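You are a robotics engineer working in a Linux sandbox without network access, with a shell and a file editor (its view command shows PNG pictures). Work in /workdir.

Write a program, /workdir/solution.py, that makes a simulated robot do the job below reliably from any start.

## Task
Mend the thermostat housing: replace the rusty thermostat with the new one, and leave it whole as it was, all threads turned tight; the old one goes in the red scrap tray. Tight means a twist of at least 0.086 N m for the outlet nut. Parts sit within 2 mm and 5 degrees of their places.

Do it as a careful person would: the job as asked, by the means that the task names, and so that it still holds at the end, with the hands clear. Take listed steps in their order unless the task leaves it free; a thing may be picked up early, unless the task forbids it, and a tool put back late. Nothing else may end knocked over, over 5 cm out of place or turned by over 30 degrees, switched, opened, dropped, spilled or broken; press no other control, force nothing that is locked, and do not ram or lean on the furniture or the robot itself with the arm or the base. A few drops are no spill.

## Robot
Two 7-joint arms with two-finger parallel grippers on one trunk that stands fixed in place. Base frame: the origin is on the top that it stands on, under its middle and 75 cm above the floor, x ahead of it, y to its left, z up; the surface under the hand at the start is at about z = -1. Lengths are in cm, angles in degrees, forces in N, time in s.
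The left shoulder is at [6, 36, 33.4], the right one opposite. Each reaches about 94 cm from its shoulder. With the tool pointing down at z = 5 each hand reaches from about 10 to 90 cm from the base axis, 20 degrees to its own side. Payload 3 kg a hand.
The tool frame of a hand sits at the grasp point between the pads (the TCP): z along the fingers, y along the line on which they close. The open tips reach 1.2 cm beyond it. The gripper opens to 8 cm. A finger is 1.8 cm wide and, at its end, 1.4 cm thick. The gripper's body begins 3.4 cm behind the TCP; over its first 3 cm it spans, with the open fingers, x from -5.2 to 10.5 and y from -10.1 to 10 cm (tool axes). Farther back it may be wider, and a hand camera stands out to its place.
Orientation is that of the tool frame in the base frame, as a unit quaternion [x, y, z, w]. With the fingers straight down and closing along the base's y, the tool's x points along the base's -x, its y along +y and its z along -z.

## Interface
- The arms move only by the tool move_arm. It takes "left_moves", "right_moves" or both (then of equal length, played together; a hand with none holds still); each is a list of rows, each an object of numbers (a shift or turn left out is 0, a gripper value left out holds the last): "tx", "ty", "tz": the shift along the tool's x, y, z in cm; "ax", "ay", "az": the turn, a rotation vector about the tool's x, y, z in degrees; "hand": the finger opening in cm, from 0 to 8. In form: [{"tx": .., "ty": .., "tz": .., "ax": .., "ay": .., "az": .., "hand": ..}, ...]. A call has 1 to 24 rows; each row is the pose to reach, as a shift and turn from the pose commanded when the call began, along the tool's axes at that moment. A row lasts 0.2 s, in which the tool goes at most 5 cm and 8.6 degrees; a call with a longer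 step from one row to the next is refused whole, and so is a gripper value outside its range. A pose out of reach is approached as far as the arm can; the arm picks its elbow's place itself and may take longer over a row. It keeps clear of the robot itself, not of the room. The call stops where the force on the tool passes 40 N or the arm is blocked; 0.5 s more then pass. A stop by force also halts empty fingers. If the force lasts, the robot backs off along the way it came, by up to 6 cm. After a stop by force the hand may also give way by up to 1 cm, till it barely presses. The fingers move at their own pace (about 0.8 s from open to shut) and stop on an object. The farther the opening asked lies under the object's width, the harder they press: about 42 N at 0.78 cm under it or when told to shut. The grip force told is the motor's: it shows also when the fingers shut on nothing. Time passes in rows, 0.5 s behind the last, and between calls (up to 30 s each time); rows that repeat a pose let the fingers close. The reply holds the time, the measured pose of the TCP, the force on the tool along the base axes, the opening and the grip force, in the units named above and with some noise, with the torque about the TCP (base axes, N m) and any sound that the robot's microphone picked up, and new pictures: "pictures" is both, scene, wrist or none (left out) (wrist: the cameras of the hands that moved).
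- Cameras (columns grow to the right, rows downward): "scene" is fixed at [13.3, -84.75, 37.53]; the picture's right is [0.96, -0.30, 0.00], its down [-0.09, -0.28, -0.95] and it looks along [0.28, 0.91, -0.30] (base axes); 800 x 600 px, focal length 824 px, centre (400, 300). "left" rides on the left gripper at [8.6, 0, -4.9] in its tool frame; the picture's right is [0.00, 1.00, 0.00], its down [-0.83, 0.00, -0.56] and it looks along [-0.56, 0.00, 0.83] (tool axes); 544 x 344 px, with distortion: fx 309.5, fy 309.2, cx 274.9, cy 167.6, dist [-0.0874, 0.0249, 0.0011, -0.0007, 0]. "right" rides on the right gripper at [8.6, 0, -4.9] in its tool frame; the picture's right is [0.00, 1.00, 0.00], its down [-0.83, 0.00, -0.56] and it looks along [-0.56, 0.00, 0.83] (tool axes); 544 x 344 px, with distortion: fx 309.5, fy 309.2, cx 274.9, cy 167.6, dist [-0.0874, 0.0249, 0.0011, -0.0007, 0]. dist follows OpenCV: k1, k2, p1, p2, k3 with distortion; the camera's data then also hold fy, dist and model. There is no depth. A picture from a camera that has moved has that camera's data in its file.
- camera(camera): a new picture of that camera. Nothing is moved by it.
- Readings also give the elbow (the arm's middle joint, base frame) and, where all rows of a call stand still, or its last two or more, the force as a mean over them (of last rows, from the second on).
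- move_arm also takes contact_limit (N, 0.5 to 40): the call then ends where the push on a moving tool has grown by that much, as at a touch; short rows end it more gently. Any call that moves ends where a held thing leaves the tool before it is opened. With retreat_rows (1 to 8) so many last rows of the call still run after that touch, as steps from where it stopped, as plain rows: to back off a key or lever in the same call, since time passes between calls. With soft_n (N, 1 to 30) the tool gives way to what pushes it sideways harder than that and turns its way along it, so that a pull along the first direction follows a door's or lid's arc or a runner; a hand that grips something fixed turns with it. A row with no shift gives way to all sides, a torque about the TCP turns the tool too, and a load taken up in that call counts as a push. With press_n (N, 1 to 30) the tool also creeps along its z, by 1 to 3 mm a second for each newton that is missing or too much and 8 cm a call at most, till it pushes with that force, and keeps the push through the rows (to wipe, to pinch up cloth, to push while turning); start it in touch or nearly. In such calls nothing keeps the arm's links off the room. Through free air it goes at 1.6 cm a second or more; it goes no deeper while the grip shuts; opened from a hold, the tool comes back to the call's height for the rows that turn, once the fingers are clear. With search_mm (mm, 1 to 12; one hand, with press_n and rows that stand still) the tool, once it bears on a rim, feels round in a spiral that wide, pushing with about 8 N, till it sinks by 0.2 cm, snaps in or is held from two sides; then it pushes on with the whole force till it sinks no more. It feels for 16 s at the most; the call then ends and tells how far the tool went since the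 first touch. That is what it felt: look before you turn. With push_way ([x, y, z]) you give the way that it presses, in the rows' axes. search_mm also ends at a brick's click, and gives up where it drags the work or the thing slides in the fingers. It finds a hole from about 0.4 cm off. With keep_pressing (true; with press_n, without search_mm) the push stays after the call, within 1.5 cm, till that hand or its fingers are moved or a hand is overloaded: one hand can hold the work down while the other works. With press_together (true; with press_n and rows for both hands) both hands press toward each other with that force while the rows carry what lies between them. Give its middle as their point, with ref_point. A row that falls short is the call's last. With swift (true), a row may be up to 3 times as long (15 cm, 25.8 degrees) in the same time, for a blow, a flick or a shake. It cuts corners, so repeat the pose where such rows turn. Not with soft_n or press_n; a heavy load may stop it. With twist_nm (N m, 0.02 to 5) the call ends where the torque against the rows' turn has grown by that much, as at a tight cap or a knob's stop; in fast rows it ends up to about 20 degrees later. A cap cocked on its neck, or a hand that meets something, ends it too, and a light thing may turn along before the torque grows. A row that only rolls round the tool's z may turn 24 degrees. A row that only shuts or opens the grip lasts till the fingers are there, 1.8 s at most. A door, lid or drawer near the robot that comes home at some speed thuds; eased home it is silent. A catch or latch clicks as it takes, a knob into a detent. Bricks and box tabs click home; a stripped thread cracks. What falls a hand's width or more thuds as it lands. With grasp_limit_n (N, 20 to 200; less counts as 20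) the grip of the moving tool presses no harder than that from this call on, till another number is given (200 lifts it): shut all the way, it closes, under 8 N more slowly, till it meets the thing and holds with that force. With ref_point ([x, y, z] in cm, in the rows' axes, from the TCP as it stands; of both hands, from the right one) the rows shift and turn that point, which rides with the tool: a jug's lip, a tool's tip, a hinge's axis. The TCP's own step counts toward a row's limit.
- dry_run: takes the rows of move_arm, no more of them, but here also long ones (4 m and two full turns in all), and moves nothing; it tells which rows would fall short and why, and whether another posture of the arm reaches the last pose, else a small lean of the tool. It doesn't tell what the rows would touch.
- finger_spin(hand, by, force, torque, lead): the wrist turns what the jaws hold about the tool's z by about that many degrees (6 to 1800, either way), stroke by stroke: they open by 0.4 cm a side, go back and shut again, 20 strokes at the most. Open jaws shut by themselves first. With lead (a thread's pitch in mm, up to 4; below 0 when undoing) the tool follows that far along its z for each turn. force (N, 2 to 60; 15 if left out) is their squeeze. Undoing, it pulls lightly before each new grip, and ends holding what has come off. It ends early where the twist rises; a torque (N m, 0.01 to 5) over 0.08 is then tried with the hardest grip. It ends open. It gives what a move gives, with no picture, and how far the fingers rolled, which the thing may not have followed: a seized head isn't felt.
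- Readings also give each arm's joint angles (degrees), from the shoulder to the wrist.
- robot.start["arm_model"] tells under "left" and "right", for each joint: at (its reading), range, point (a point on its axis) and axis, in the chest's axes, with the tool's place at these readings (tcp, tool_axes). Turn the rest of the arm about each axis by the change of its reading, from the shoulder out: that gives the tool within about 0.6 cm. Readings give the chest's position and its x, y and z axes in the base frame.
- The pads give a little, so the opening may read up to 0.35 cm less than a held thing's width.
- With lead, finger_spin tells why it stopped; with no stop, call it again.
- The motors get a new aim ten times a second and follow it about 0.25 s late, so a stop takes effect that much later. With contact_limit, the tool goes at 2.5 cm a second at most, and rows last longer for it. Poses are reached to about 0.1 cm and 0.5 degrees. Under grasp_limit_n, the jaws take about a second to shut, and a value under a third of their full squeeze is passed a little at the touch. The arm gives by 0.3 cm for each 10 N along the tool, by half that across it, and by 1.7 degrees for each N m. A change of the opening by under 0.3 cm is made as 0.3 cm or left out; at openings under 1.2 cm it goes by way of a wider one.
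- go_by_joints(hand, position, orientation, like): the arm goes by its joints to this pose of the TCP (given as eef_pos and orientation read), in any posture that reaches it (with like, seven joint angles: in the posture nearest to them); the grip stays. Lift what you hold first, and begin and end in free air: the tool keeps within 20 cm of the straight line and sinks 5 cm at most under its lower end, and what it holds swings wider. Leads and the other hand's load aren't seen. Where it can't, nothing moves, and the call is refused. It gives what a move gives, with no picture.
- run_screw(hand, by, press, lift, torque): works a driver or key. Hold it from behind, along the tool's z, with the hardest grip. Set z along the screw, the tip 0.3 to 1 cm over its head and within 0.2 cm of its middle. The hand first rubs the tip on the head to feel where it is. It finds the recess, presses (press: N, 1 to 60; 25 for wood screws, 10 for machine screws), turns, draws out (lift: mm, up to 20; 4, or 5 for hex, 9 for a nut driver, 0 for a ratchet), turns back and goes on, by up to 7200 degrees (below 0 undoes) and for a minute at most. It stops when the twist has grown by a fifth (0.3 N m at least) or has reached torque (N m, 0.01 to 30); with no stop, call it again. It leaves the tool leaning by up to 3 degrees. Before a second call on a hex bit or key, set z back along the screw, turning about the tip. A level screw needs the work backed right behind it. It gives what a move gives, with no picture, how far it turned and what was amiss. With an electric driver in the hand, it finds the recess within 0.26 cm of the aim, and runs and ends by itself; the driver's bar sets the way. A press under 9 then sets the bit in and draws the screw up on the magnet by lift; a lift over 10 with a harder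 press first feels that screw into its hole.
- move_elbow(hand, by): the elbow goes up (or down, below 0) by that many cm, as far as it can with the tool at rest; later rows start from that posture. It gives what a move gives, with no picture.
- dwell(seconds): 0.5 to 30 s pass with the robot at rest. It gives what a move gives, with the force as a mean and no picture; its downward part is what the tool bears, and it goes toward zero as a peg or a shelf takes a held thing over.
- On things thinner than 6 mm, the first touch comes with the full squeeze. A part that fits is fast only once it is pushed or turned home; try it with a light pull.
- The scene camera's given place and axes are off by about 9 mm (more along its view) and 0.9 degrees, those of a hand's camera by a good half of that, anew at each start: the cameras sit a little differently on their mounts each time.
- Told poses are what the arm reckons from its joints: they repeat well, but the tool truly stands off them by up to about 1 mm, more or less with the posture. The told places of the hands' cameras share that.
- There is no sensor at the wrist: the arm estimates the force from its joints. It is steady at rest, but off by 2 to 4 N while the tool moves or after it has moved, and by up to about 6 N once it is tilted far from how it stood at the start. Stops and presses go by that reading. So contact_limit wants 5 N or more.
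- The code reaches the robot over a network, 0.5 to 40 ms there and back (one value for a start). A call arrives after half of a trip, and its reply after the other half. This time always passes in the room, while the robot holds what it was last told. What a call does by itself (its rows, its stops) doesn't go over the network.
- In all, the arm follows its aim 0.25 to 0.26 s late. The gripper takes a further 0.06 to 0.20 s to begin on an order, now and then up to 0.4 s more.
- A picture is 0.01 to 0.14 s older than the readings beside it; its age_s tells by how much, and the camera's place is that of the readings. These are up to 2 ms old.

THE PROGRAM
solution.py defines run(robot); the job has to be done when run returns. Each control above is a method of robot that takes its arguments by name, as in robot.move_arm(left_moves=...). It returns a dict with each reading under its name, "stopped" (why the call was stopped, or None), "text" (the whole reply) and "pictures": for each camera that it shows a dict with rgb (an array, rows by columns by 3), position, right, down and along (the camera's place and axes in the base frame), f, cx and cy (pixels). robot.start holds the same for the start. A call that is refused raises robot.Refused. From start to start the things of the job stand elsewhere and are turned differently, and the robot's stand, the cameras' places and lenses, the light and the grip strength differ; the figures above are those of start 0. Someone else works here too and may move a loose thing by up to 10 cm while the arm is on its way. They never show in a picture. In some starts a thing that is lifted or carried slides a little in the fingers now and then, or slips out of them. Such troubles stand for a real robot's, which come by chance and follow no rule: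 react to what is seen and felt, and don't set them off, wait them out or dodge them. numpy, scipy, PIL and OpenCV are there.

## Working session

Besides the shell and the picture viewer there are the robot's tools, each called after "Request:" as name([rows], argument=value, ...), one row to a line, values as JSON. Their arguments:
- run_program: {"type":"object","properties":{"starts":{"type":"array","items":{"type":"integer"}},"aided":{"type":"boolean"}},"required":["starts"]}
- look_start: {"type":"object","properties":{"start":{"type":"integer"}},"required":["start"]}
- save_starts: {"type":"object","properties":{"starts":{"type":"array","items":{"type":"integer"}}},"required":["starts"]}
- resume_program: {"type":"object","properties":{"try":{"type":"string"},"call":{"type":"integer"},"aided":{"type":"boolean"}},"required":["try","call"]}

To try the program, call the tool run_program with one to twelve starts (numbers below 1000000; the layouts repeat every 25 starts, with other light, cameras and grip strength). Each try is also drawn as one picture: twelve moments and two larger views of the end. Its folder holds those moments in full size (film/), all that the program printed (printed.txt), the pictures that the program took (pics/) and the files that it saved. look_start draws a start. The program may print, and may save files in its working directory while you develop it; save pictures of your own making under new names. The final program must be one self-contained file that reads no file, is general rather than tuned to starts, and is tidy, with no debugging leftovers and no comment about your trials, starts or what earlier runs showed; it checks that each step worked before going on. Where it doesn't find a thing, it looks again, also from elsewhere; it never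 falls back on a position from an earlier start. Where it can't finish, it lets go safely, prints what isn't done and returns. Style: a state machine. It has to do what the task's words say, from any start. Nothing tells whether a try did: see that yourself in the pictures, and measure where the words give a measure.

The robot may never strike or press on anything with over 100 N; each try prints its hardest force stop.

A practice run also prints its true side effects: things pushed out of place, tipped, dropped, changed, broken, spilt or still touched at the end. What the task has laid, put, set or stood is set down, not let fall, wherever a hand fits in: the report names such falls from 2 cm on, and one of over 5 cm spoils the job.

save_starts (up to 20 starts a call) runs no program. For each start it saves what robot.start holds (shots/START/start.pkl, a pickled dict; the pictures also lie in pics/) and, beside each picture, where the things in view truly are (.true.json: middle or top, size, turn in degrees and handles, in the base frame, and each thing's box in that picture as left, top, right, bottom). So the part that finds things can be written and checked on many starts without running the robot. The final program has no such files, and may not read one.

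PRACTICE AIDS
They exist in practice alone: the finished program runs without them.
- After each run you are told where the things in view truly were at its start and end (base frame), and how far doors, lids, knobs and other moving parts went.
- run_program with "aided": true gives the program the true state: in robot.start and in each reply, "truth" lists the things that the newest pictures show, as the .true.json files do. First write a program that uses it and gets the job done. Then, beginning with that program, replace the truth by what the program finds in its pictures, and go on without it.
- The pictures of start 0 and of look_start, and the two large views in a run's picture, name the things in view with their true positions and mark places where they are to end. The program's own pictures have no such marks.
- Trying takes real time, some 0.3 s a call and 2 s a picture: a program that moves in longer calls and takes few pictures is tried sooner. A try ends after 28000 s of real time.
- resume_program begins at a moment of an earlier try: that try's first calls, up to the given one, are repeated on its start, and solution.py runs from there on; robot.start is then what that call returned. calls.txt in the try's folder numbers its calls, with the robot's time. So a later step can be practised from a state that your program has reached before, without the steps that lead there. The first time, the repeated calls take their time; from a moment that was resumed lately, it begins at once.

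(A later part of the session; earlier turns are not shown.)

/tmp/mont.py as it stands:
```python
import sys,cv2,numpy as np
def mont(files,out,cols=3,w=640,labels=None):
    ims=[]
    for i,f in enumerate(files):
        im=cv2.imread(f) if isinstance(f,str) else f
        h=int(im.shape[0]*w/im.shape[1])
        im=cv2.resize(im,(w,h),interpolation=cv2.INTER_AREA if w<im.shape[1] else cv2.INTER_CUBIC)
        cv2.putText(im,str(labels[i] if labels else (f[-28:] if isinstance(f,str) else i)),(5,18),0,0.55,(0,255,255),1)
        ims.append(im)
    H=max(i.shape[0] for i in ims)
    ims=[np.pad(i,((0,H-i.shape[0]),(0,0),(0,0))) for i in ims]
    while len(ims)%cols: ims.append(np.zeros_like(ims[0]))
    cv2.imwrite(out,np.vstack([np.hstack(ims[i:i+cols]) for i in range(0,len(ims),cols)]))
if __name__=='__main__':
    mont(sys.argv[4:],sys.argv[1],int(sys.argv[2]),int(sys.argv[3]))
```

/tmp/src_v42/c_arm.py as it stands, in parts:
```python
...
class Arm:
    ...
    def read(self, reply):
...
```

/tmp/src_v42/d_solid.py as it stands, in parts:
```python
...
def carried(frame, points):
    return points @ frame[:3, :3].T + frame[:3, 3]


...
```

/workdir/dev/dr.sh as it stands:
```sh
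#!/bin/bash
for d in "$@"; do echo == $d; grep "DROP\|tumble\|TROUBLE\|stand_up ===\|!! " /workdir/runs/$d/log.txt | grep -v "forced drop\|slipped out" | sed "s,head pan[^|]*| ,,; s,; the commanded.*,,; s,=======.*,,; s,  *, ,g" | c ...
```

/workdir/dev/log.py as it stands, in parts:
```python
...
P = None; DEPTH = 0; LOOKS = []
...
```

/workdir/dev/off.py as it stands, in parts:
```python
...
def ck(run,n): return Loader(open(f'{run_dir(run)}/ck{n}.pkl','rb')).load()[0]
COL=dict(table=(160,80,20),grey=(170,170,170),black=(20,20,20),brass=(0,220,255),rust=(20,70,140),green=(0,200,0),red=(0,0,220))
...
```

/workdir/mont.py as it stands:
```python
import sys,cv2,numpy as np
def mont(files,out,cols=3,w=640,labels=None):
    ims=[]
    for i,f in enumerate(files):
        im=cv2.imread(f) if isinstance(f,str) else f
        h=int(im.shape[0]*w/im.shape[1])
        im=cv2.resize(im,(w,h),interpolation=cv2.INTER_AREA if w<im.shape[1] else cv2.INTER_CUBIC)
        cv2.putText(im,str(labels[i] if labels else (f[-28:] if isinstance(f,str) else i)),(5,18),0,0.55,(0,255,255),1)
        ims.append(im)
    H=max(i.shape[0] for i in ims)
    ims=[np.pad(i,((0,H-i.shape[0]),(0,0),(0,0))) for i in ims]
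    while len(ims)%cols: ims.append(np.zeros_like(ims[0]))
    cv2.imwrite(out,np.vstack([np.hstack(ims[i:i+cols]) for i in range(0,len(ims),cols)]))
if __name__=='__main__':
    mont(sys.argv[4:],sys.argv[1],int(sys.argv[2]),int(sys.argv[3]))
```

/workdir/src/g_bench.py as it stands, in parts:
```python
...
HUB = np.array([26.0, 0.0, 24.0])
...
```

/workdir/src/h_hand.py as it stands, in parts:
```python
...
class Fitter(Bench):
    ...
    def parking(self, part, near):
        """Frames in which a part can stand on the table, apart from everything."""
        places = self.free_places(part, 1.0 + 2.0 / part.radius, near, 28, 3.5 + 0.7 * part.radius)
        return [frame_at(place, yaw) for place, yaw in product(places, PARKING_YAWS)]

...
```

```bash
cd /workdir; for s in 503 513 516 523; do dev/dr.sh 051_start$s 2>&1 | grep -v "heard: thud" | cut -c1-135 | head -32; done; echo; echo REAL; grep -h -B3 "!! move_arm.*left the tool" runs/03[3-9]_*/log.txt runs/042_*/log.txt runs/051_*/log.txt | grep "check_hold\|left the tool\|grasp" | cut -c1-90 | grep -v grasp
```

```text
== 051_start503
 169 375 DROP nut [24.28 7.32 13.57 77.5 0.1 ] from housing 6.0
 206 411 tumble nut 0.88 at [24.32 7.05 0.1 ] [24.31 7.14 -0.09] lean 0.11 way -73.62 err [ 0.01 -0.06 -0.04] -25.7 tilt 0
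 283 589 DROP outlet [27.99 -1.95 12.54 99.83 0.1 ] from housing 15.7
 305 610 TROUBLE in approach no hand gets there l228 r159 r1 r1 l129
 317 640 DROP rusty thermostat [ 23.83 13.2 8.74 211.23 0. ] from housing 0.0
 354 679 tumble rusty thermostat 0.92 at [24.05 12.99 4.38] [23.66 13.12 7.55] lean 175.1 way 28.39 err [ 0.01 -0.09 1.28] -0.0 tilt 0
 354 679 stand_up 
 379 726 TROUBLE in stand_up the rusty thermostat was put down askew
 414 766 tumble rusty thermostat 0.89 at [ 38.45 -21.99 1.92] [ 39.68 -23.82 1.21] lean 64.81 way 120.84 err [ 0.02 -0. -0.01] 0.3 tilt
 414 766 stand_up 
 459 828 DROP rusty thermostat [34.88 -0.76 13.85 76.8 42.03] from housing 17.8
 500 873 tumble rusty thermostat 0.85 at [39.82 6.16 1.43] [40.82 7.36 3.79] lean 142.46 way -125.44 err [ 0.09 -0.08 -0.06] -0.0 tilt 
 500 873 stand_up 
 519 905 TROUBLE in grasp the rusty thermostat is not in the jaws as it should be
 559 978 tumble rusty thermostat 0.85 at [38.82 6.81 1.92] [39.59 7.93 3.79] lean 142.38 way -110.37 err [ 0.05 -0.06 -0.05] 0.3 tilt 1
 559 978 stand_up 
 574 1008 TROUBLE in grasp the rusty thermostat is not in the jaws as it should be
 616 1082 tumble rusty thermostat 0.83 at [38.65 6.9 1.92] [39.66 7.73 3.77] lean 142.42 way -126.13 err [ 0.02 0. -0.07] -0.3 tilt 142
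 616 1082 stand_up 
 646 1146 TROUBLE in stand_up the rusty thermostat was put down askew
 678 1179 tumble rusty thermostat 0.9 at [ 42.48 -17.51 1.92] [ 43.89 -15.99 1.27] lean 65.28 way -126.18 err [-0.03 -0.02 0.04] -0.1 t
 678 1179 stand_up 
1052 1658 TROUBLE in approach no hand gets there l229 r3 r172 r172 l300
1052 1658 TROUBLE in approach no hand gets there l1 r2 l229 r3 l1 r1 r137 r137 l136
1080 1714 TROUBLE in approach no hand gets there l3 r229 r9 r1 l127
1102 1754 DROP nut [24.15 6.91 6.13 54.54 0. ] from housing 18.1
1139 1792 tumble nut 0.99 at [24.26 6.87 -0.45] [24.15 6.85 -0.05] lean 0.43 way -142.51 err [ 0.05 -0.05 0. ] 29.5 tilt 0
1139 1792 TROUBLE in approach no hand gets there l3 r229 r0 r1 l127
1212 1918 DROP nut [36.11 4.98 12.12 0.57 0. ] from housing 21.3
1250 1960 tumble nut 0.98 at [36.23 5.06 -0.18] [36.23 5.22 -0.09] lean 0.51 way 168.8 err [ 0.12 -0.08 -0.04] 30.0 tilt 0
== 051_start513
 54 79 DROP housing [ 26. -4.05 9.36 -86.74 0. ] from housing
 58 87 !! move_arm stops so far: 1, the hardest at 42 N | stopped in row 21 (left hand): the force on the tool passed its limit at 42 N
 58 87 TROUBLE in undo_nut the housing does not come down
 271 576 DROP outlet [31.36 5.48 13.55 -8.35 0. ] from housing 10.8
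 371 703 DROP new thermostat [ 26.55 -5.55 13.15 -47.25 -0.14] from housing 1.6
 412 759 tumble new thermostat 0.18 at [ 0.92 -13.55 15.76] [ 3.83 -13.69 14.12] lean 62.58 way -179.46 err [-24.12 -9.71 11.28] 0.0 ti
 431 784 tumble new thermostat 1.0 at [26.12 -4.05 4.65] [26.13 -4.03 7.35] lean 178.95 way -175.3 err [-0. -0.03 1.47] 0.1 tilt 0
 431 784 stand_up 
 457 834 TROUBLE in stand_up the new thermostat was put down askew
 499 904 tumble new thermostat 0.93 at [31.98 22.51 2.45] [30.52 20.39 0.81] lean 65.23 way 57.08 err [ 0.04 -0.02 -0.02] 0.2 tilt 65
 499 904 stand_up 
 575 1017 DROP outlet [30.36 6.66 12.25 13.01 0. ] from housing 11.5
 649 1118 DROP nut [ 27.99 -23.09 10.23 -119.7 0. ] from housing 19.2
 693 1187 tumble nut 0.98 at [ 28.08 -23.05 -0.63] [ 27.99 -23.1 -0.54] lean 0.54 way -99.9 err [-0.01 -0. 0.01] -29.4 tilt 0
 939 1495 DROP nut [ 34.98 -20.06 9.68 1. 0. ] from housing 18.4
 985 1573 tumble nut 0.97 at [ 35.13 -19.94 -0.63] [ 34.99 -20.03 -0.51] lean 0.95 way -79.09 err [-0.01 -0.04 0.04] 26.2 tilt 0
== 051_start516
 277 604 DROP rusty thermostat [ 20.8 2.3 13.46 -170.03 -0.27] from housing 14.5
 317 648 tumble rusty thermostat 0.88 at [19.66 2.8 2.4 ] [19.88 2.94 0.26] lean 0.29 way -79.98 err [-0.02 0.03 -0.06] -0.2 tilt 0
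 317 648 stand_up 
 330 664 DROP rusty thermostat [ 19.83 3.02 8.2 -215.18 -12. ] from housing 15.4
 371 713 tumble rusty thermostat 0.89 at [19.76 3.11 2.4 ] [19.85 2.98 0.28] lean 0.34 way -128.37 err [-0.06 -0.02 -0.04] 0.1 tilt 0
 371 713 stand_up 
 388 733 DROP rusty thermostat [ 28.87 7.89 8.42 -187.29 -11.96] from housing 20.8
 415 768 TROUBLE in approach no hand gets there l2 r1 l42 l42 r43
 461 853 DROP rusty thermostat [ 33.98 13.73 8.38 -58. 14.95] from housing 28.0
 525 956 TROUBLE in approach no hand gets there l1 r128 l180 l171 r238
 547 1004 DROP new thermostat [ 18.68 -29.29 12.37 -142.14 -28. ] from housing 17.8
 574 1042 TROUBLE in approach no hand gets there l1 r128 l105 l164 r232
 580 1068 TROUBLE in fit_new the left arm stopped: fell short
 582 1070 TROUBLE in approach no hand gets there l1 r128 l168 l164 r234
 635 1161 TROUBLE in take_up the left arm stopped: fell short l128 l19 l125
 653 1196 TROUBLE in approach no hand gets there l1 r128 l42 l45 r41
 670 1230 DROP new thermostat [ 32.19 9.17 9.74 -43.56 0.01] from housing 23.1
 692 1254 TROUBLE in approach no hand gets there l1 r128 l41 l45 r41
1384 2292 !! move_arm stopped in row 16 (left hand): the held thing left the tool
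1384 2292 TROUBLE in approach the left arm stopped: stopped in row 16 (left hand): the held thing left the tool
== 051_start523
 51 72 TROUBLE in undo_nut something stands where the housing was to go
 176 384 DROP nut [ 23.97 -0.95 5.25 120. 0.2 ] from housing 16.0
 213 422 tumble nut 1.0 at [24.05 -0.98 -0.74] [24.22 -1.05 -0.65] lean 0.43 way 155.52 err [0.01 0.06 0. ] -20.3 tilt 0
 260 563 DROP nut [27.3 19.38 9.82 68.49 0. ] from housing 4.9
 297 600 tumble nut 0.94 at [27.19 19.71 7.28] [27.37 19.5 7.37] lean 1.46 way 146.54 err [0.06 0. 0.02] -26.1 tilt 0
 297 600 stand_up 
 318 623 DROP nut [ 27.03 3.98 8.69 120. -0.69] from housing 11.3
 355 661 tumble nut 0.95 at [26.76 4.3 -0.74] [26.81 4.22 -0.55] lean 0.29 way -125.85 err [0.01 0.02 0.1 ] -28.6 tilt 0
 379 690 TROUBLE in approach no hand gets there l149 r245 r17 r1 l227
 402 734 DROP rusty thermostat [ 19.83 -1.59 12.91 165.22 -0.94] from housing 17.5
 445 790 tumble rusty thermostat 0.91 at [17.18 1.8 1.85] [18.22 0.25 0.69] lean 64.93 way 128.74 err [-0.06 0.01 -0.02] 0.3 tilt 65
 445 790 stand_up 
 472 844 TROUBLE in stand_up the rusty thermostat was put down askew
 474 846 TROUBLE in approach no hand gets there r351 r248 l182
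 548 971 TROUBLE in approach no hand gets there l227 r1 l238 l230 r139
 618 1093 TROUBLE in approach no hand gets there l9 r2 l129 r1 r10 r22 l1
 650 1149 TROUBLE in approach no hand gets there r227 r227 l1
 676 1196 DROP nut [ 19.96 2.07 5.79 120. -14.72] from housing 14.0
 714 1236 tumble nut 0.98 at [20.08 1.91 -0.47] [20.11 2.07 -0.64] lean 0.33 way 70.47 err [ 0.01 -0.03 0.01] -26.2 tilt 0
 714 1236 TROUBLE in approach no hand gets there l9 r2 l129 r1 r227 r227 l1
 733 1268 DROP outlet [26.01 -8.97 9. 59.83 42.15] from housing 24.1
 758 1295 TROUBLE in approach no hand gets there l9 r2 l129 r1 r121 r124 l1
1174 1839 TROUBLE in approach no hand gets there l229 r2 r129 r130 l146

REAL
 362    691   check_hold outlet 0.81 gap 3.26 fit [0.01 0.03 4.8 ] [ 0.   0.  -0.1] hold [
 364    692      !! move_arm stopped in row 4 (right hand): the held thing left the tool; 
  81    183   check_hold nut 0.96 gap 1.22 fit [0.1  0.   1.57] [ 0. -0. -0.] hold [ 0.1  
  84    190      !! move_arm head pan, tilt: [7.5, 69.5] | heard: thud | stopped in row 16
 225    524     !! move_arm head pan, tilt: [7.5, 69.5] | stopped in row 7 (left hand): th
 142    340   check_hold nut 1.0 gap 1.26 fit [0.03 0.   1.51] [-0. -0. -0.] hold [0.03 0.
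 145    344      !! move_arm heard: thud | stopped in row 7 (left hand): the held thing le
  51     81   check_hold housing 0.87 gap 3.2 fit [ 2.54 -0.01  9.9 ] [ 0.   0.  -0.1] hol
  54     84      !! move_arm head pan, tilt: [-16.6, 61.5] | stopped in row 6 (left hand):
 916   1413   check_hold nut 0.92 gap 1.41 fit [0.03 0.   1.56] [ 0.  0. -0.] hold [0.03 0
 918   1414      !! move_arm stopped in row 4 (right hand): the held thing left the tool; 
 107    215   check_hold nut 0.98 gap 1.36 fit [ 0.06 -0.    1.49] [ 0. -0.  0.] hold [ 0.
 111    219   check_hold nut 0.95 gap 1.36 fit [ 0.06 -0.    1.54] [ 0.  0. -0.] hold [ 0.
 112    222     !! move_arm stopped in row 13 (left hand): the held thing left the tool; t
 423    792   check_hold outlet 0.85 gap 3.2 fit [ 0.02 -0.01  4.71] [ 0.2 -0.2  0.1] hold
 425    794      !! move_arm stopped in row 5 (left hand): the held thing left the tool; t
 392    772   check_hold outlet 0.81 gap 3.25 fit [ 0.02 -0.04  4.79] [0.  0.4 0. ] hold [
 394    774      !! move_arm stopped in row 5 (left hand): the held thing left the tool; t
  47     69   check_hold housing 0.88 gap 3.25 fit [0.03 0.03 9.96] [-0.1  0.2 -0.1] hold 
  49     71      !! move_arm stopped in row 3 (left hand): the held thing left the tool; t
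 224    521   check_hold outlet 0.96 gap 3.21 fit [-0.08 -0.    4.8 ] [ 0.1 -0.3 -0.2] hol
 227    527      !! move_arm stopped in row 17 (left hand): the held thing left the tool; 
  83    182   check_hold nut 1.0 gap 1.24 fit [ 0.04 -0.    1.5 ] [ 0. -0. -0.] hold [ 0.0
  87    188   check_hold nut 0.97 gap 1.24 fit [ 0.04 -0.    1.55] [-0. -0.  0.] hold [ 0.
  88    189     !! move_arm heard: thud | stopped in row 4 (left hand): the held thing lef
 163    290   check_hold housing 0.89 gap 3.18 fit [-5.06  0.06  8.88] [-0.3 -0.1  0. ] ho
 165    291      !! move_arm stopped in row 5 (left hand): the held thing left the tool; t
 422    789   check_hold rusty thermostat 0.35 gap 1.81 fit [-0.2  -0.04 -0.07] [ 0.8 -4.1
 424    800      !! move_arm stopped in row 7 (left hand): the held thing left the tool; t
1381   2285   check_hold housing 0.86 gap 3.2 fit [0.02 0.05 9.96] [-0.1  0.1  0.1] hold [
1384   2292      !! move_arm stopped in row 16 (left hand): the held thing left the tool; 
```

```bash
cd /workdir; export OMP_NUM_THREADS=1 OPENBLAS_NUM_THREADS=1; grep "approach\|=====" runs/051_start522/log.txt | cut -c1-150 | head -24; cat >> dev/off.py <<'EOF'
def plan(J,extra=(),k=5):
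    b=J.bench; im=np.zeros((120*k,131*k,3),np.uint8)+40
    im[np.kron(b.bare[::-1,::-1],np.ones((k,k)))>0]=(120,70,30)
    px=lambda P:np.int32(np.stack([(65.5-P[...,1])*k,(79.5-P[...,0])*k],-1))
    for t in b.things+([b.held] if b.held else []):
        for s in t.solids: cv2.fillConvexPoly(im,cv2.convexHull(px(carried(t.frame,s.corners))),COL.get(s.paint,(200,200,200)))
    for c,r in (((0,0),5),((-3,36),11),((-3,-36),11)): cv2.circle(im,px(np.array(c)),r*k,(255,255,255),2)
    w=b.wall; p=-w[2]*w[:2]; d=np.array([-w[1],w[0]]); cv2.line(im,px(p+99*d),px(p-99*d),(0,0,255),2)
    for p in extra: cv2.circle(im,px(np.array(p)),3,(0,255,0),-1)
    cv2.circle(im,px(b.arm.position),6,(255,0,255),2)
    return im[5*k:95*k]
EOF
python - <<'EOF'
exec(open('/workdir/dev/off.py').read())
ims=[];lab=[]
for run,n,what in (('051_start522',241,'outlet'),('051_start511',293,'nut'),('051_start515',841,'outlet'),('051_start519',392,'old'),('051_start501',357,'old'),('051_start516',525,'new')):
    J=ck(run,n); b=J.bench; part=J.nuts[0] if what=='nut' else getattr(J,what)
    F=b.parking(part,(J.housing.place+HUB)/2)
    ims.append(plan(J,[f[:3,3] for f in F])); lab.append(run)
mont(ims,'/workdir/view/m.png',2,655,lab)
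EOF
```

```text
   0      0  survey ========= cpu 0
  14     17  calibrate ========= cpu 3
  21     37    approach left [ 18.46 -15.39  12.75 -65.     0.  ] cost l1 q [ 66.  16.  10. 132.  -5.  32.  15.]
  26     42    approach left [  22.88  -15.98   12.75 -130.      0.  ] cost l0 q [ 52.  19.  20. 128. -11.  34. -51.]
  31     46    approach left [  24.22  -20.23   12.75 -195.      0.  ] cost l1 q [  44.   27.   29.  118.  -20.   40. -110.]
  33     47  undo_nut ========= cpu 4
  36     62   approach left [ 20.4  -18.97  12.9  -83.08   0.  ] cost l3 r228 l2 r2 l1 r2 l1 q [ 64.  21.  11. 124.  -6.  36.  -4.]
  50     73   approach left [ 24.   -11.98  10.75 -83.39   0.26] cost l2 q [ 58.  17.  10. 135.  -6.  29. -10.]
  61     85   approach left [  26.25  -16.42   12.9  -243.17    0.  ] cost l2 q [  35.   24.   34.  124.  -22.   38. -159.]
 109    222   approach left [  26.97  -26.95   12.92 -240.     -0.3 ] cost l15 l29 q [  45.   39.   30.  100.  -25.   48. -154.]
 117    232  undo_nut ========= cpu 18
 124    245   approach left [  26.78   -7.89   12.9  -123.19    0.  ] cost l2 r4 l10 l3 r4 l10 q [ 60.  10.   4. 140.  -2.  30. -57.]
 171    380   approach left [  32.83  -29.     12.99 -180.     -0.1 ] cost l21 l29 q [  58.   41.   11.   89.  -10.   50. -107.]
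 179    390  undo_nut ========= cpu 21
 185    401   approach left [ 19.13 -11.83  12.9   -2.94   0.  ] cost l2 r4 l10 l3 r229 l11 q [ 63.  12.  11. 138.  -5.  30.  76.]
 233    536   approach left [  5.02 -18.03  12.92 -60.     0.1 ] cost l25 l40 q [ 69.  19.  22. 129. -12.  34.  40.]
 241    547  remove_outlet ========= cpu 24
 241    547    TROUBLE in approach no hand gets there l128 r3 l19 l1 r123
 241    547  recover ========= cpu 25
 243    550  remove_outlet ========= cpu 25
 243    550    TROUBLE in approach no hand gets there l141 r3 l19 l1 r123
 243    550  recover ========= cpu 26
 245    554  remove_outlet ========= cpu 26
 245    554    TROUBLE in approach no hand gets there l141 r3 l18 l1 r123
```

View /workdir/view/m.png

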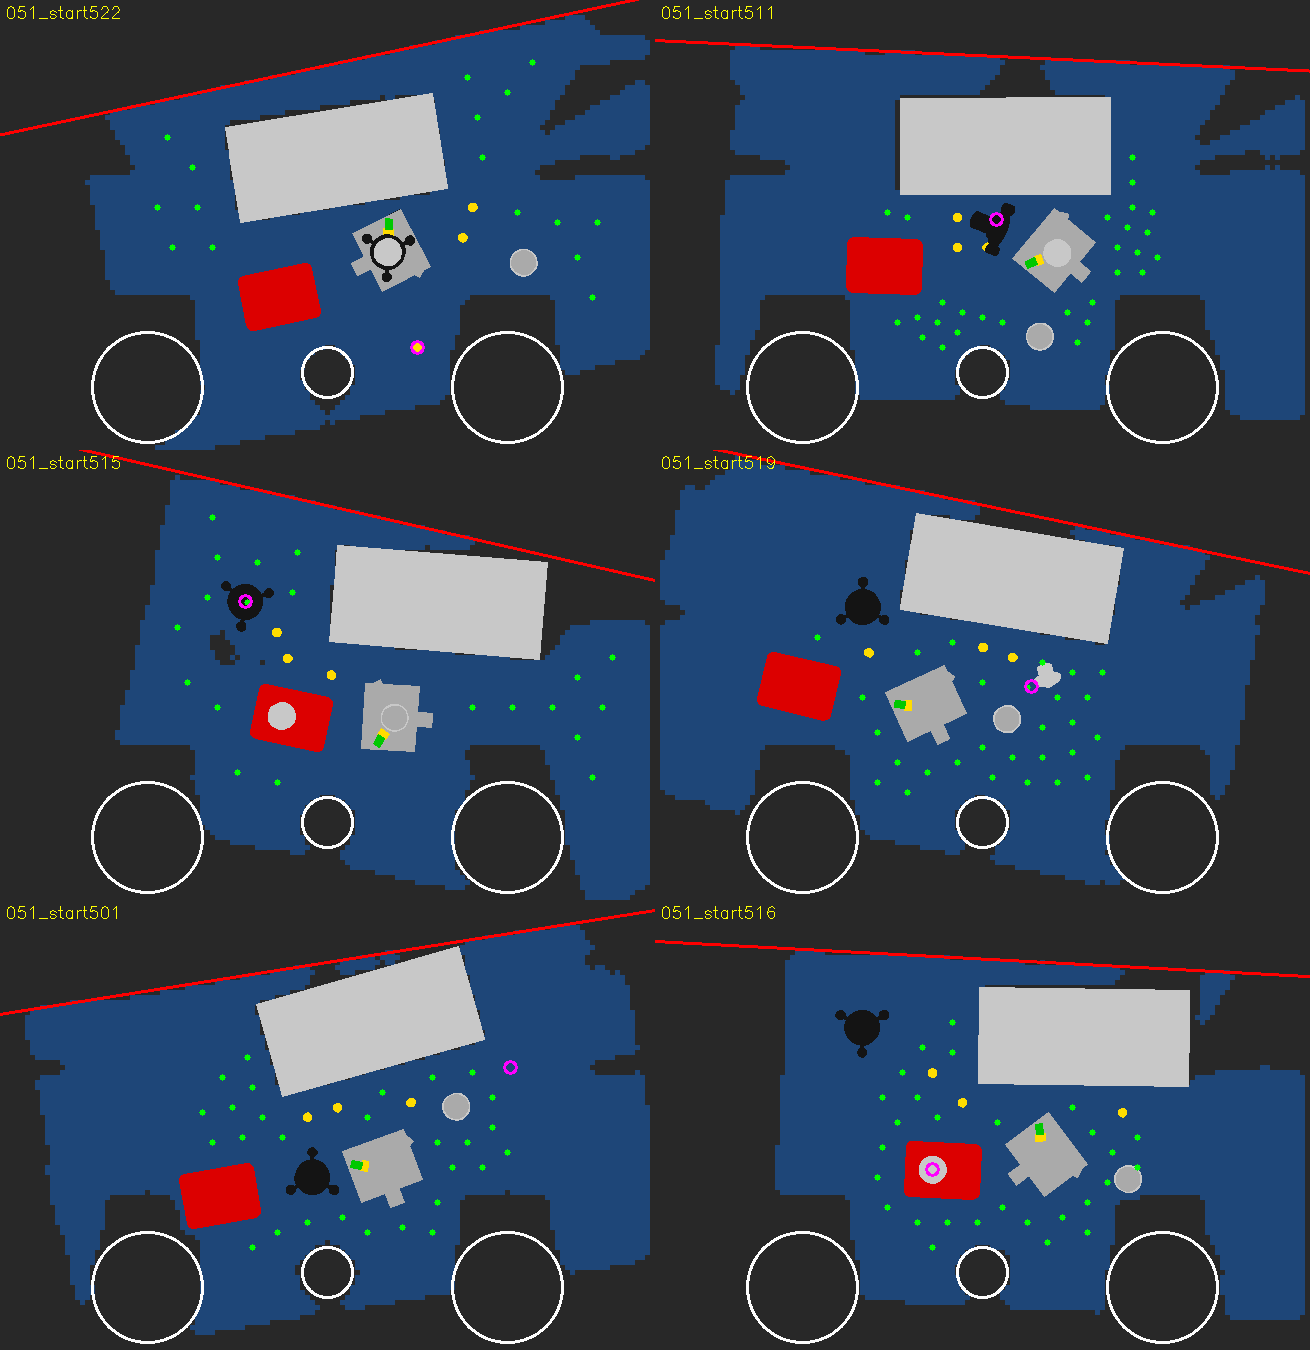

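```bash
cd /workdir && ls && cat build.sh && wc -l src/* && cat src/a_head.py src/b*.py
```

```text
build.sh
dev
mont.py
pics
runs
shots
solution.py
src
start0
view
#!/bin/bash
# build.sh [final | RUN CALL [patch.py]]
cd /workdir
if [ "$1" = final ]; then cat src/*.py > solution.py
else cat src/*.py dev/log.py $3 > solution.py
  [ -n "$2" ] && sed -i "s/^RESUME = None/RESUME = ('$1', $2)/" solution.py
fi
python -c "exec(open('solution.py').read())" && wc -l solution.py
   16 src/a_head.py
  153 src/b_kin.py
  147 src/c_arm.py
  141 src/d_solid.py
   50 src/e_parts.py
  283 src/f_see.py
  319 src/g_bench.py
  360 src/h_hand.py
  333 src/i_job.py
 1802 total
"""Replace the rusty thermostat of a thermostat housing.

Lengths are in cm and angles in degrees. A tool pose is (x, y, z, yaw, tilt): the fingers point down at tilt 0,
the hand camera looks along the yaw, and the tilt is about the line on which the fingers close.
"""
from collections import Counter, namedtuple
from contextlib import suppress
from enum import Enum, auto
from functools import cache
from itertools import product

import cv2
import numpy as np
from scipy import ndimage
from scipy.spatial import ConvexHull
from scipy.spatial.transform import Rotation


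# ---------------------------------------------------------------- the robot's shape

SIDES = {'left': 1.0, 'right': -1.0}
SHOULDER = (6.0, 36.0)
LINKS = [(0, 33.4, 0), (0, 0, -90), (0, 31.6, 90), (8.25, 0, 90), (-8.25, 38.4, -90), (0, 0, 90), (8.8, 20.7, 90)]
JOINT_SIGN = np.array([1, 1, 1, -1, 1, -1, 1.0])
JOINT_ZERO = np.array([0, 0, 0, 0, 0, 180, 180.0])
# The sixth joint is kept above zero, where the wrist would flip over.
JOINT_LOW = np.array([-164, -99, -164, 6, -164, 0, -209.0])
JOINT_HIGH = np.array([164, 99, 164, 174, 164, 179, 119.0])
# Capsules as (link, one end, other end, radius); link 7 is the tool frame.
ARM_CAPSULES = [
    (0, (-10, 0, 0), (-2, 0, 1), 9.5), (0, (0, 0, 6), (0, 0, 20), 6.8),
    (1, (0, -1, -10), (0, -5, 0), 6.0), (1, (0, -7, 0), (0, 7, 0), 6.0),
    (2, (0, 0, 5), (0, -10, 1), 6.0), (2, (0, -12, 0), (0, -22, 0), 6.0),
    (3, (1, 0, -7), (8.25, 4, 0), 5.6), (4, (0, 0, -5.5), (0, 0, 5.5), 5.5), (4, (0, 0, 4), (-8.25, 8, 0), 5.6),
    (5, (0, 0, -28), (0, 0, -21), 5.6), (5, (0, 3, -18), (0, 5, -16), 4.5), (5, (0, 8, -13), (0, 9, -5), 3.2),
    (5, (0, 8, 0), (0, 0, 0), 4.8), (6, (4, 0, 0), (8.8, 0, 0), 4.8), (6, (8.8, 4, 0), (8.8, -6, 0), 4.6),
    (7, (3, 0, -12.5), (6, 0, -12.5), 3.0), (7, (0, -7.7, -9.2), (0, 7.7, -9.2), 3.0),
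    (7, (0, -8, -5.6), (0, 8, -5.6), 2.3), (7, (8.7, 0, -5.3), (8.7, 0, -5.3), 2.0),
    (7, (-4, -1.2, -5.9), (-4, 1.2, -5.9), 1.9), (7, (-3.6, 0, -9), (-3.6, 0, -9), 2.4)]
MAST_CAPSULES = [((0, 0, 1), (0, 0, 5), 5.0), ((-8, 0, 10), (4.3, 0, 10), 2.8), ((0, 0, 11), (-14, 0, 80), 1.8)]
# Balls that fill a finger, as (distance from its pad, place along the tool).
FINGER_BALLS, FINGER_RADIUS = ((0.6, 0.0), (1.3, -1.3), (1.3, -2.6)), 1.0
ARMS_APART = 2.5


def heading(angle):
    """The level unit vector(s) at this angle from the base's x."""
    angle = np.radians(angle)
    return np.stack([np.cos(angle), np.sin(angle)], -1)


def bearing(vector):
    return np.degrees(np.arctan2(vector[..., 1], vector[..., 0]))


def wrap(angle, period=360.0):
    return (angle + period / 2) % period - period / 2


def turn_z(angle):
    c, s = heading(angle)
    return np.array([[c, -s, 0], [s, c, 0], [0, 0, 1.0]])


def tool_axes(pose):
    """Rotation matrices of tool poses."""
    pose = np.asarray(pose, float)
    yaw, tilt = np.radians(pose[..., 3]), np.radians(pose[..., 4])
    c, s, ct, st = np.cos(yaw), np.sin(yaw), np.cos(tilt), np.sin(tilt)
    return np.stack([np.stack([-c * ct, -s * ct, st], -1), np.stack([-s, c, 0 * c], -1),
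                     np.stack([-c * st, -s * st, -ct], -1)], -1)


def pose_of(frame):
    """The tool pose nearest to a frame."""
    return np.array([*frame[:3, 3], bearing(frame[:, 1]) - 90, np.degrees(np.arctan2(frame[2, 0], -frame[2, 2]))])


def link_frames(joints, side):
    """Frames of the links 0 to 7 for any batch of joint angles. The left arm is the right one's mirror image."""
    angles = np.radians(np.asarray(joints) * JOINT_SIGN + JOINT_ZERO)
    frame = np.zeros(angles.shape[:-1] + (4, 4)) + np.diag([1, -SIDES[side], 1, 1])
    frame[..., :2, 3] = SHOULDER[0], SIDES[side] * SHOULDER[1]
    frames = [frame]
    for i, (a, d, twist) in enumerate(LINKS):
        c, s = np.cos(angles[..., i]), np.sin(angles[..., i])
        ct, st = heading(twist)
        step = np.zeros_like(frame)
        step[..., :3, 0] = np.stack([c, s * ct, s * st], -1)
        step[..., :3, 1] = np.stack([-s, c * ct, c * st], -1)
        step[..., :3, 2] = 0, -st, ct
        step[..., :, 3] = a, -st * d, ct * d, 1
        frame = frame @ step
        frames.append(frame)
    frames[-1] = frames[-1] * [1, -SIDES[side], 1, 1]
    return np.stack(frames, -3)


def roll_out(joints, paths, side):
    """Joint angles along each of a batch of tool paths, and how far the tool falls short on them."""
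    joints = np.tile(np.asarray(joints, float), (len(paths), 1))
    wanted = tool_axes(paths)
    track, short = [], []
    for k in range(paths.shape[1]):
        for attempt in range(3):
            frames = link_frames(joints, side)
            tool = frames[:, 7]
            turn = 0.5 * np.cross(tool[:, :3, :3], wanted[:, k], axis=1).sum(2)
            error = np.concatenate([(paths[:, k, :3] - tool[:, :3, 3]) / 30, turn], 1)
            if attempt == 2:
                break
            axes = frames[:, 1:, :3, 2] * (-SIDES[side] * JOINT_SIGN)[:, None]
            levers = np.cross(axes, tool[:, None, :3, 3] - frames[:, 1:, :3, 3]) / 30
            columns = np.concatenate([levers, axes], 2)
            gram = columns.transpose(0, 2, 1) @ columns + 1e-3 * np.eye(6)
            step = np.degrees(columns @ np.linalg.solve(gram, error[..., None]))[..., 0]
            joints = np.clip(joints + np.clip(step, -25, 25), JOINT_LOW, JOINT_HIGH)
        track.append(joints)
        short.append(30 * np.linalg.norm(error, axis=1))
    return np.stack(track, 1), np.stack(short, 1)


def capsule_balls(capsules):
    """Rows of (link, x, y, z, radius) that fill the capsules."""
    balls = []
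    for link, a, b, radius in capsules:
        count = 1 + int(np.ceil(np.linalg.norm(np.subtract(a, b)) / (1.3 * radius)))
        balls += [(link, *point, radius) for point in np.linspace(a, b, count)]
    return np.array(balls)


ARM_BALLS = capsule_balls([c for c in ARM_CAPSULES if c[0] >= 3])


def ball_centres(frames, balls=ARM_BALLS):
    own = frames[..., balls[:, 0].astype(int), :3, :]
    return np.einsum('...nij,nj->...ni', own[..., :3], balls[:, 1:4]) + own[..., 3]


def placed_capsules(joints, side, last_link=7):
    frames = link_frames(joints, side)
    return [(frames[link, :3] @ (*a, 1), frames[link, :3] @ (*b, 1), radius)
            for link, a, b, radius in ARM_CAPSULES if link <= last_link]


def capsule_distance(points, capsules):
    """Distance from each point to the nearest of the capsules."""
    nearest = np.full(points.shape[:-1], np.inf)
    for a, b, radius in capsules:
        along, offset = np.subtract(b, a), points - a
        share = np.clip(offset @ along / (along @ along + 1e-9), 0, 1)
        offset = offset - share[..., None] * along
        nearest = np.minimum(nearest, np.sqrt(np.einsum('...i,...i', offset, offset)) - radius)
    return nearest


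def self_clearance(track, side, other_joints):
    """How far an arm stays from the mast, the other arm and its own column."""
    other = 'left' if side == 'right' else 'right'
    frames = link_frames(track, side)
    centres = ball_centres(frames)
    gaps = np.minimum(capsule_distance(centres, MAST_CAPSULES),
                      capsule_distance(centres, placed_capsules(other_joints, other)) - ARMS_APART) - ARM_BALLS[:, 4]
    outer = ARM_BALLS[:, 0] >= 6
    own = capsule_distance(centres[..., outer, :], placed_capsules(np.zeros(7), side, 0))
    shoulder = frames[..., 1, :3, :]
    local = np.einsum('...ij,...ni->...nj', shoulder[..., :3], centres[..., outer, :] - shoulder[..., None, :, 3])
    own = np.minimum(own, capsule_distance(local, [c[1:] for c in ARM_CAPSULES if c[0] == 1]))
    return np.minimum(gaps.min(-1), (own - ARM_BALLS[outer, 4]).min(-1)), centres
```

```bash
cd /workdir && cat src/c*.py src/d*.py
```

```text
# ---------------------------------------------------------------- driving one arm

class Trouble(Exception):
    """A step did not work."""


class OutOfReach(Trouble):
    """No hand gets to where a step needs it."""


class Bump(Trouble):
    """An arm has met something."""


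def raised(pose, by):
    return np.add(pose, (0, 0, by, 0, 0))


def turned(pose, by):
    return np.add(pose, (0, 0, 0, by, 0))


def subdivide(path, step, turn):
    """The poses after the first one along a path, no more than step and turn apart."""
    poses = []
    for a, b in zip(path[:-1], path[1:]):
        change = np.subtract(b, a)
        count = max(np.linalg.norm(change[:3]) / step, np.linalg.norm(change[3:]) / turn)
        poses += list(np.linspace(a, b, 1 + max(1, int(np.ceil(count - 1e-6))))[1:])
    return poses


class Arm:
    """One arm: its newest readings and the pose it was last told to take."""

    def __init__(self, robot, side):
        self.robot, self.side, self.sign = robot, side, SIDES[side]
        self.mount, self.calibrated, self.table_colour = np.zeros(6), False, None
        self.read(robot.start)
        self.adopt()

    def read(self, reply):
        self.reply = reply
        self.position = np.array(reply[self.side + '_eef_pos'])
        self.axes = Rotation.from_quat(reply[self.side + '_orientation']).as_matrix()
        self.frame = np.vstack([np.column_stack([self.axes, self.position]), (0, 0, 0, 1)])
        self.joints = np.array(reply[self.side + '_joint angles'])
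        self.gap = reply[self.side + '_finger_gap']
        self.force = np.array(reply[self.side + '_wrist_force'])
        self.twist = reply[self.side + '_ft_torque'][2]
        return reply['stopped']

    def stands_at(self, pose, distance, angle):
        miss = Rotation.from_matrix(self.axes.T @ tool_axes(pose)).magnitude()
        return np.linalg.norm(self.position - pose[:3]) < distance and np.degrees(miss) < angle

    def adopt(self):
        """Go on from where the tool stands."""
        self.aim = self.position, self.axes
        self.pose = pose_of(self.frame)

    def rows(self, poses):
        position, axes = self.aim
        rows, before = [], np.zeros(3)
        for pose in poses:
            turn = Rotation.from_matrix(axes.T @ tool_axes(pose)).as_rotvec(degrees=True)
            long_way = turn * (1 - 360 / max(np.linalg.norm(turn), 1e-9))
            before = min(turn, long_way, key=lambda option: np.linalg.norm(option - before))
            values = [*(axes.T @ (pose[:3] - position)), *before]
            rows.append(dict(zip(('tx', 'ty', 'tz', 'ax', 'ay', 'az'), (round(float(v), 4) for v in values))))
        return rows

    def play(self, poses, openings=None, **options):
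        """Go through the poses, a row each. Returns why the arm stopped, or None."""
        for first in range(0, len(poses), 24):
            part = np.array(poses[first:first + 24])
            rows = self.rows(part)
            for row, opening in zip(rows, (openings or [])[first:]):
                row['hand'] = float(opening)
            stopped = self.read(self.robot.move_arm(**{self.side + '_moves': rows}, **options))
            if not stopped and not self.stands_at(part[-1], 1.5, 4.0):
                stopped = 'fell short'
            if stopped:
                self.adopt()
                return stopped
            self.pose = part[-1]
            self.aim = self.pose[:3], tool_axes(self.pose)
        return None

    def go(self, *path, opening=None, step=3.0, turn=7.5, **options):
        """Go along a path by so many cm and degrees a row. Returns why the arm stopped, or None."""
        path = np.array([self.pose, *path])
        path[1:, 3] -= 360 * np.round((path[1, 3] - path[0, 3]) / 360)
        poses = subdivide(path, step, turn)
        return self.play(poses, None if opening is None else [opening] * len(poses), **options)

    def move(self, *path, **options):
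        """Go along a path on which nothing is expected to stop the tool."""
        self.complain(self.go(*path, **options))

    def complain(self, stopped):
        if stopped:
            raise (Bump if 'force' in stopped else Trouble)(f'the {self.side} arm stopped: {stopped}')

    def lower(self, pose, step=0.5):
        """Go down to a pose slowly, ready to stop at a touch."""
        self.move(pose, step=step, contact_limit=14)

    def settle(self, pose, tolerance):
        """Go to a pose in free air and take out what the tool misses it by."""
        self.move(pose, step=1.0)
        for _ in range(8):
            miss = self.position - pose[:3]
            if np.linalg.norm(miss * (1, 1, 0.4)) < tolerance and self.stands_at(pose, 1.0, 0.6):
                break
            self.aim = self.aim[0] + 0.6 * miss, self.aim[1] if self.stands_at(pose, 1.0, 0.6) else self.axes
            self.move(pose)

    def jaws(self, opening, limit=200):
        self.move(self.pose, opening=opening, grasp_limit_n=limit)
        return self.gap

    def is_held_back(self):
        """Whether what the jaws grip resists a light pull upward."""
        pose, bearing_down = self.pose, self.force[2]
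        self.move(raised(pose, 0.35), step=0.12)
        pull = bearing_down - self.force[2]
        self.move(pose, step=0.12)
        return pull > 3.5

    def reaches(self, path):
        try:
            reply = self.robot.dry_run(**{self.side + '_moves': self.rows(path)})
        except self.robot.Refused:
            return False
        return 'fall short' not in reply['text']

    def take_posture(self, joints):
        """Go to these joint angles through free air."""
        tool = link_frames(joints, self.side)[7]
        stopped = self.read(self.robot.go_by_joints(
            hand=self.side, position=tool[:3, 3].tolist(), like=[float(angle) for angle in joints],
            orientation=Rotation.from_matrix(tool[:3, :3]).as_quat().tolist()))
        self.adopt()
        self.complain(stopped)


# ---------------------------------------------------------------- the things' shapes

def frame_at(position, yaw=0.0):
    frame = np.eye(4)
    frame[:3, :3], frame[:3, 3] = turn_z(yaw), position
    return frame


def nudge(change):
    """The frame of a shift and a rotation vector in radians."""
    frame = frame_at(change[:3])
    frame[:3, :3] = Rotation.from_rotvec(change[3:]).as_matrix()
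    return frame


def carried(frame, points):
    return points @ frame[:3, :3].T + frame[:3, 3]


def within(frame, points):
    return (points - frame[:3, 3]) @ frame[:3, :3]


def angle_between(frame, other):
    return np.degrees(np.arccos(np.clip((np.trace(frame[:3, :3].T @ other[:3, :3]) - 1) / 2, -1, 1)))


class Solid:
    """A convex piece of one paint. Only the outline of a crisp one is measured."""

    def __init__(self, paint, corners, crisp=True):
        self.paint, self.corners, self.crisp = paint, np.asarray(corners, float), crisp
        self.faces = np.unique(ConvexHull(self.corners).equations.round(5), axis=0)
        self.centre = self.corners.mean(0)
        self.radius = np.linalg.norm(self.corners - self.centre, axis=1).max()

    def distance(self, points):
        """At least how far the points are from the solid."""
        return (points @ self.faces[:, :3].T + self.faces[:, 3]).max(-1)

    def hit(self, origin, rays):
        """How far each unit ray goes before it meets the solid."""
        lengths = np.full(len(rays), np.inf)
        toward = self.centre - origin
        near = rays @ toward > np.sqrt(max(toward @ toward - self.radius ** 2, 0))
        if near.any():
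            slope = rays[near] @ self.faces[:, :3].T + 1e-12
            reach = -(self.faces[:, :3] @ origin + self.faces[:, 3]) / slope
            enter, leave = np.where(slope < 0, reach, 0).max(1), np.where(slope > 0, reach, np.inf).min(1)
            lengths[near] = np.where(enter < leave, enter, np.inf)
        return lengths


def rings(profile, sides):
    around = heading(np.arange(sides) * 360 / sides)
    return np.concatenate([np.column_stack([radius * around, np.full(sides, z)]) for radius, z in profile])


def post(paint, *profile, at=(0, 0), sides=24, crisp=True):
    """An upright solid from (radius, height) pairs."""
    return Solid(paint, rings(profile, sides) + (*at, 0), crisp)


def spout(paint, *profile, angle, height, crisp=True):
    """A level solid from (radius, distance from the middle) pairs."""
    return Solid(paint, carried(frame_at((0, 0, height), angle), rings(profile, 16)[:, [2, 1, 0]]), crisp)


def block(paint, xs, ys, zs, crisp=True):
    return Solid(paint, [(x, y, z) for x in xs for y in ys for z in zs], crisp)


BULK_WAYS = np.vstack([rings(heading(np.array([0, 27, 60])), 8), (0, 0, 1)])

# How high over a thing's bottom the fingertips stand, its width there, the jaws' opening, and the angles that fit.
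Grip = namedtuple('Grip', 'tips width opening yaws tilts', defaults=[range(0, 360, 20), (0, -15, 15, -28, 30, 42, 52)])


class Thing:
    """Something rigid, the parts that it bears, and the frame in which it was last known to be."""

    def __init__(self, name, solids, frame=None, period=360, grip=None):
        self.name, self.own_solids, self.frame, self.period, self.grip = name, solids, frame, period, grip
        self.bear({})

    def bear(self, parts):
        """From now on it bears these parts, each in a frame relative to its own."""
        self.parts = parts
        self.solids = self.own_solids + [Solid(solid.paint, carried(frame, solid.corners), solid.crisp)
                                         for part, frame in parts.items() for solid in part.solids]
        self.corners = np.vstack([solid.corners for solid in self.solids])
        self.radius = np.linalg.norm(self.corners[:, :2], axis=1).max()
        self.bulk = (self.corners @ BULK_WAYS.T).max(0)

    def distance(self, points, closely=-np.inf):
        """Roughly how far the points are from its bulk; those that are closely by it, from its very solids."""
        local = within(self.frame, points)
        distances = np.linalg.norm(local, axis=-1) - self.bulk.max()
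        near = distances < 12
        distances[near] = (local[near] @ BULK_WAYS.T - self.bulk).max(-1)
        close = distances < closely
        distances[close] = np.min([solid.distance(local[close]) for solid in self.solids], 0)
        return distances

    @property
    def wide(self):
        return self.radius > 2

    @property
    def alike_all_round(self):
        return self.period <= 60

    @property
    def top(self):
        return carried(self.frame, self.corners)[:, 2].max()

    @property
    def place(self):
        return self.frame[:3, 3]

    @property
    def yaw(self):
        return bearing(self.frame[:, 0])

    @property
    def lean(self):
        return np.degrees(np.arccos(np.clip(self.frame[2, 2], -1, 1)))


def first_hits(things, origin, targets):
    """For the rays toward the targets: the solids that they may meet, which one each meets (-1: none), and where."""
    rays = targets - origin
    rays /= np.linalg.norm(rays, axis=1, keepdims=True)
    solids, lengths = [], [np.full(len(rays), 1e6)]
    for thing in things:
        local = within(thing.frame, origin), rays @ thing.frame[:3, :3]
        solids += thing.solids
        lengths += [solid.hit(*local) for solid in thing.solids]
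    return solids, np.argmin(lengths, 0) - 1, origin + np.min(lengths, 0)[:, None] * rays
```

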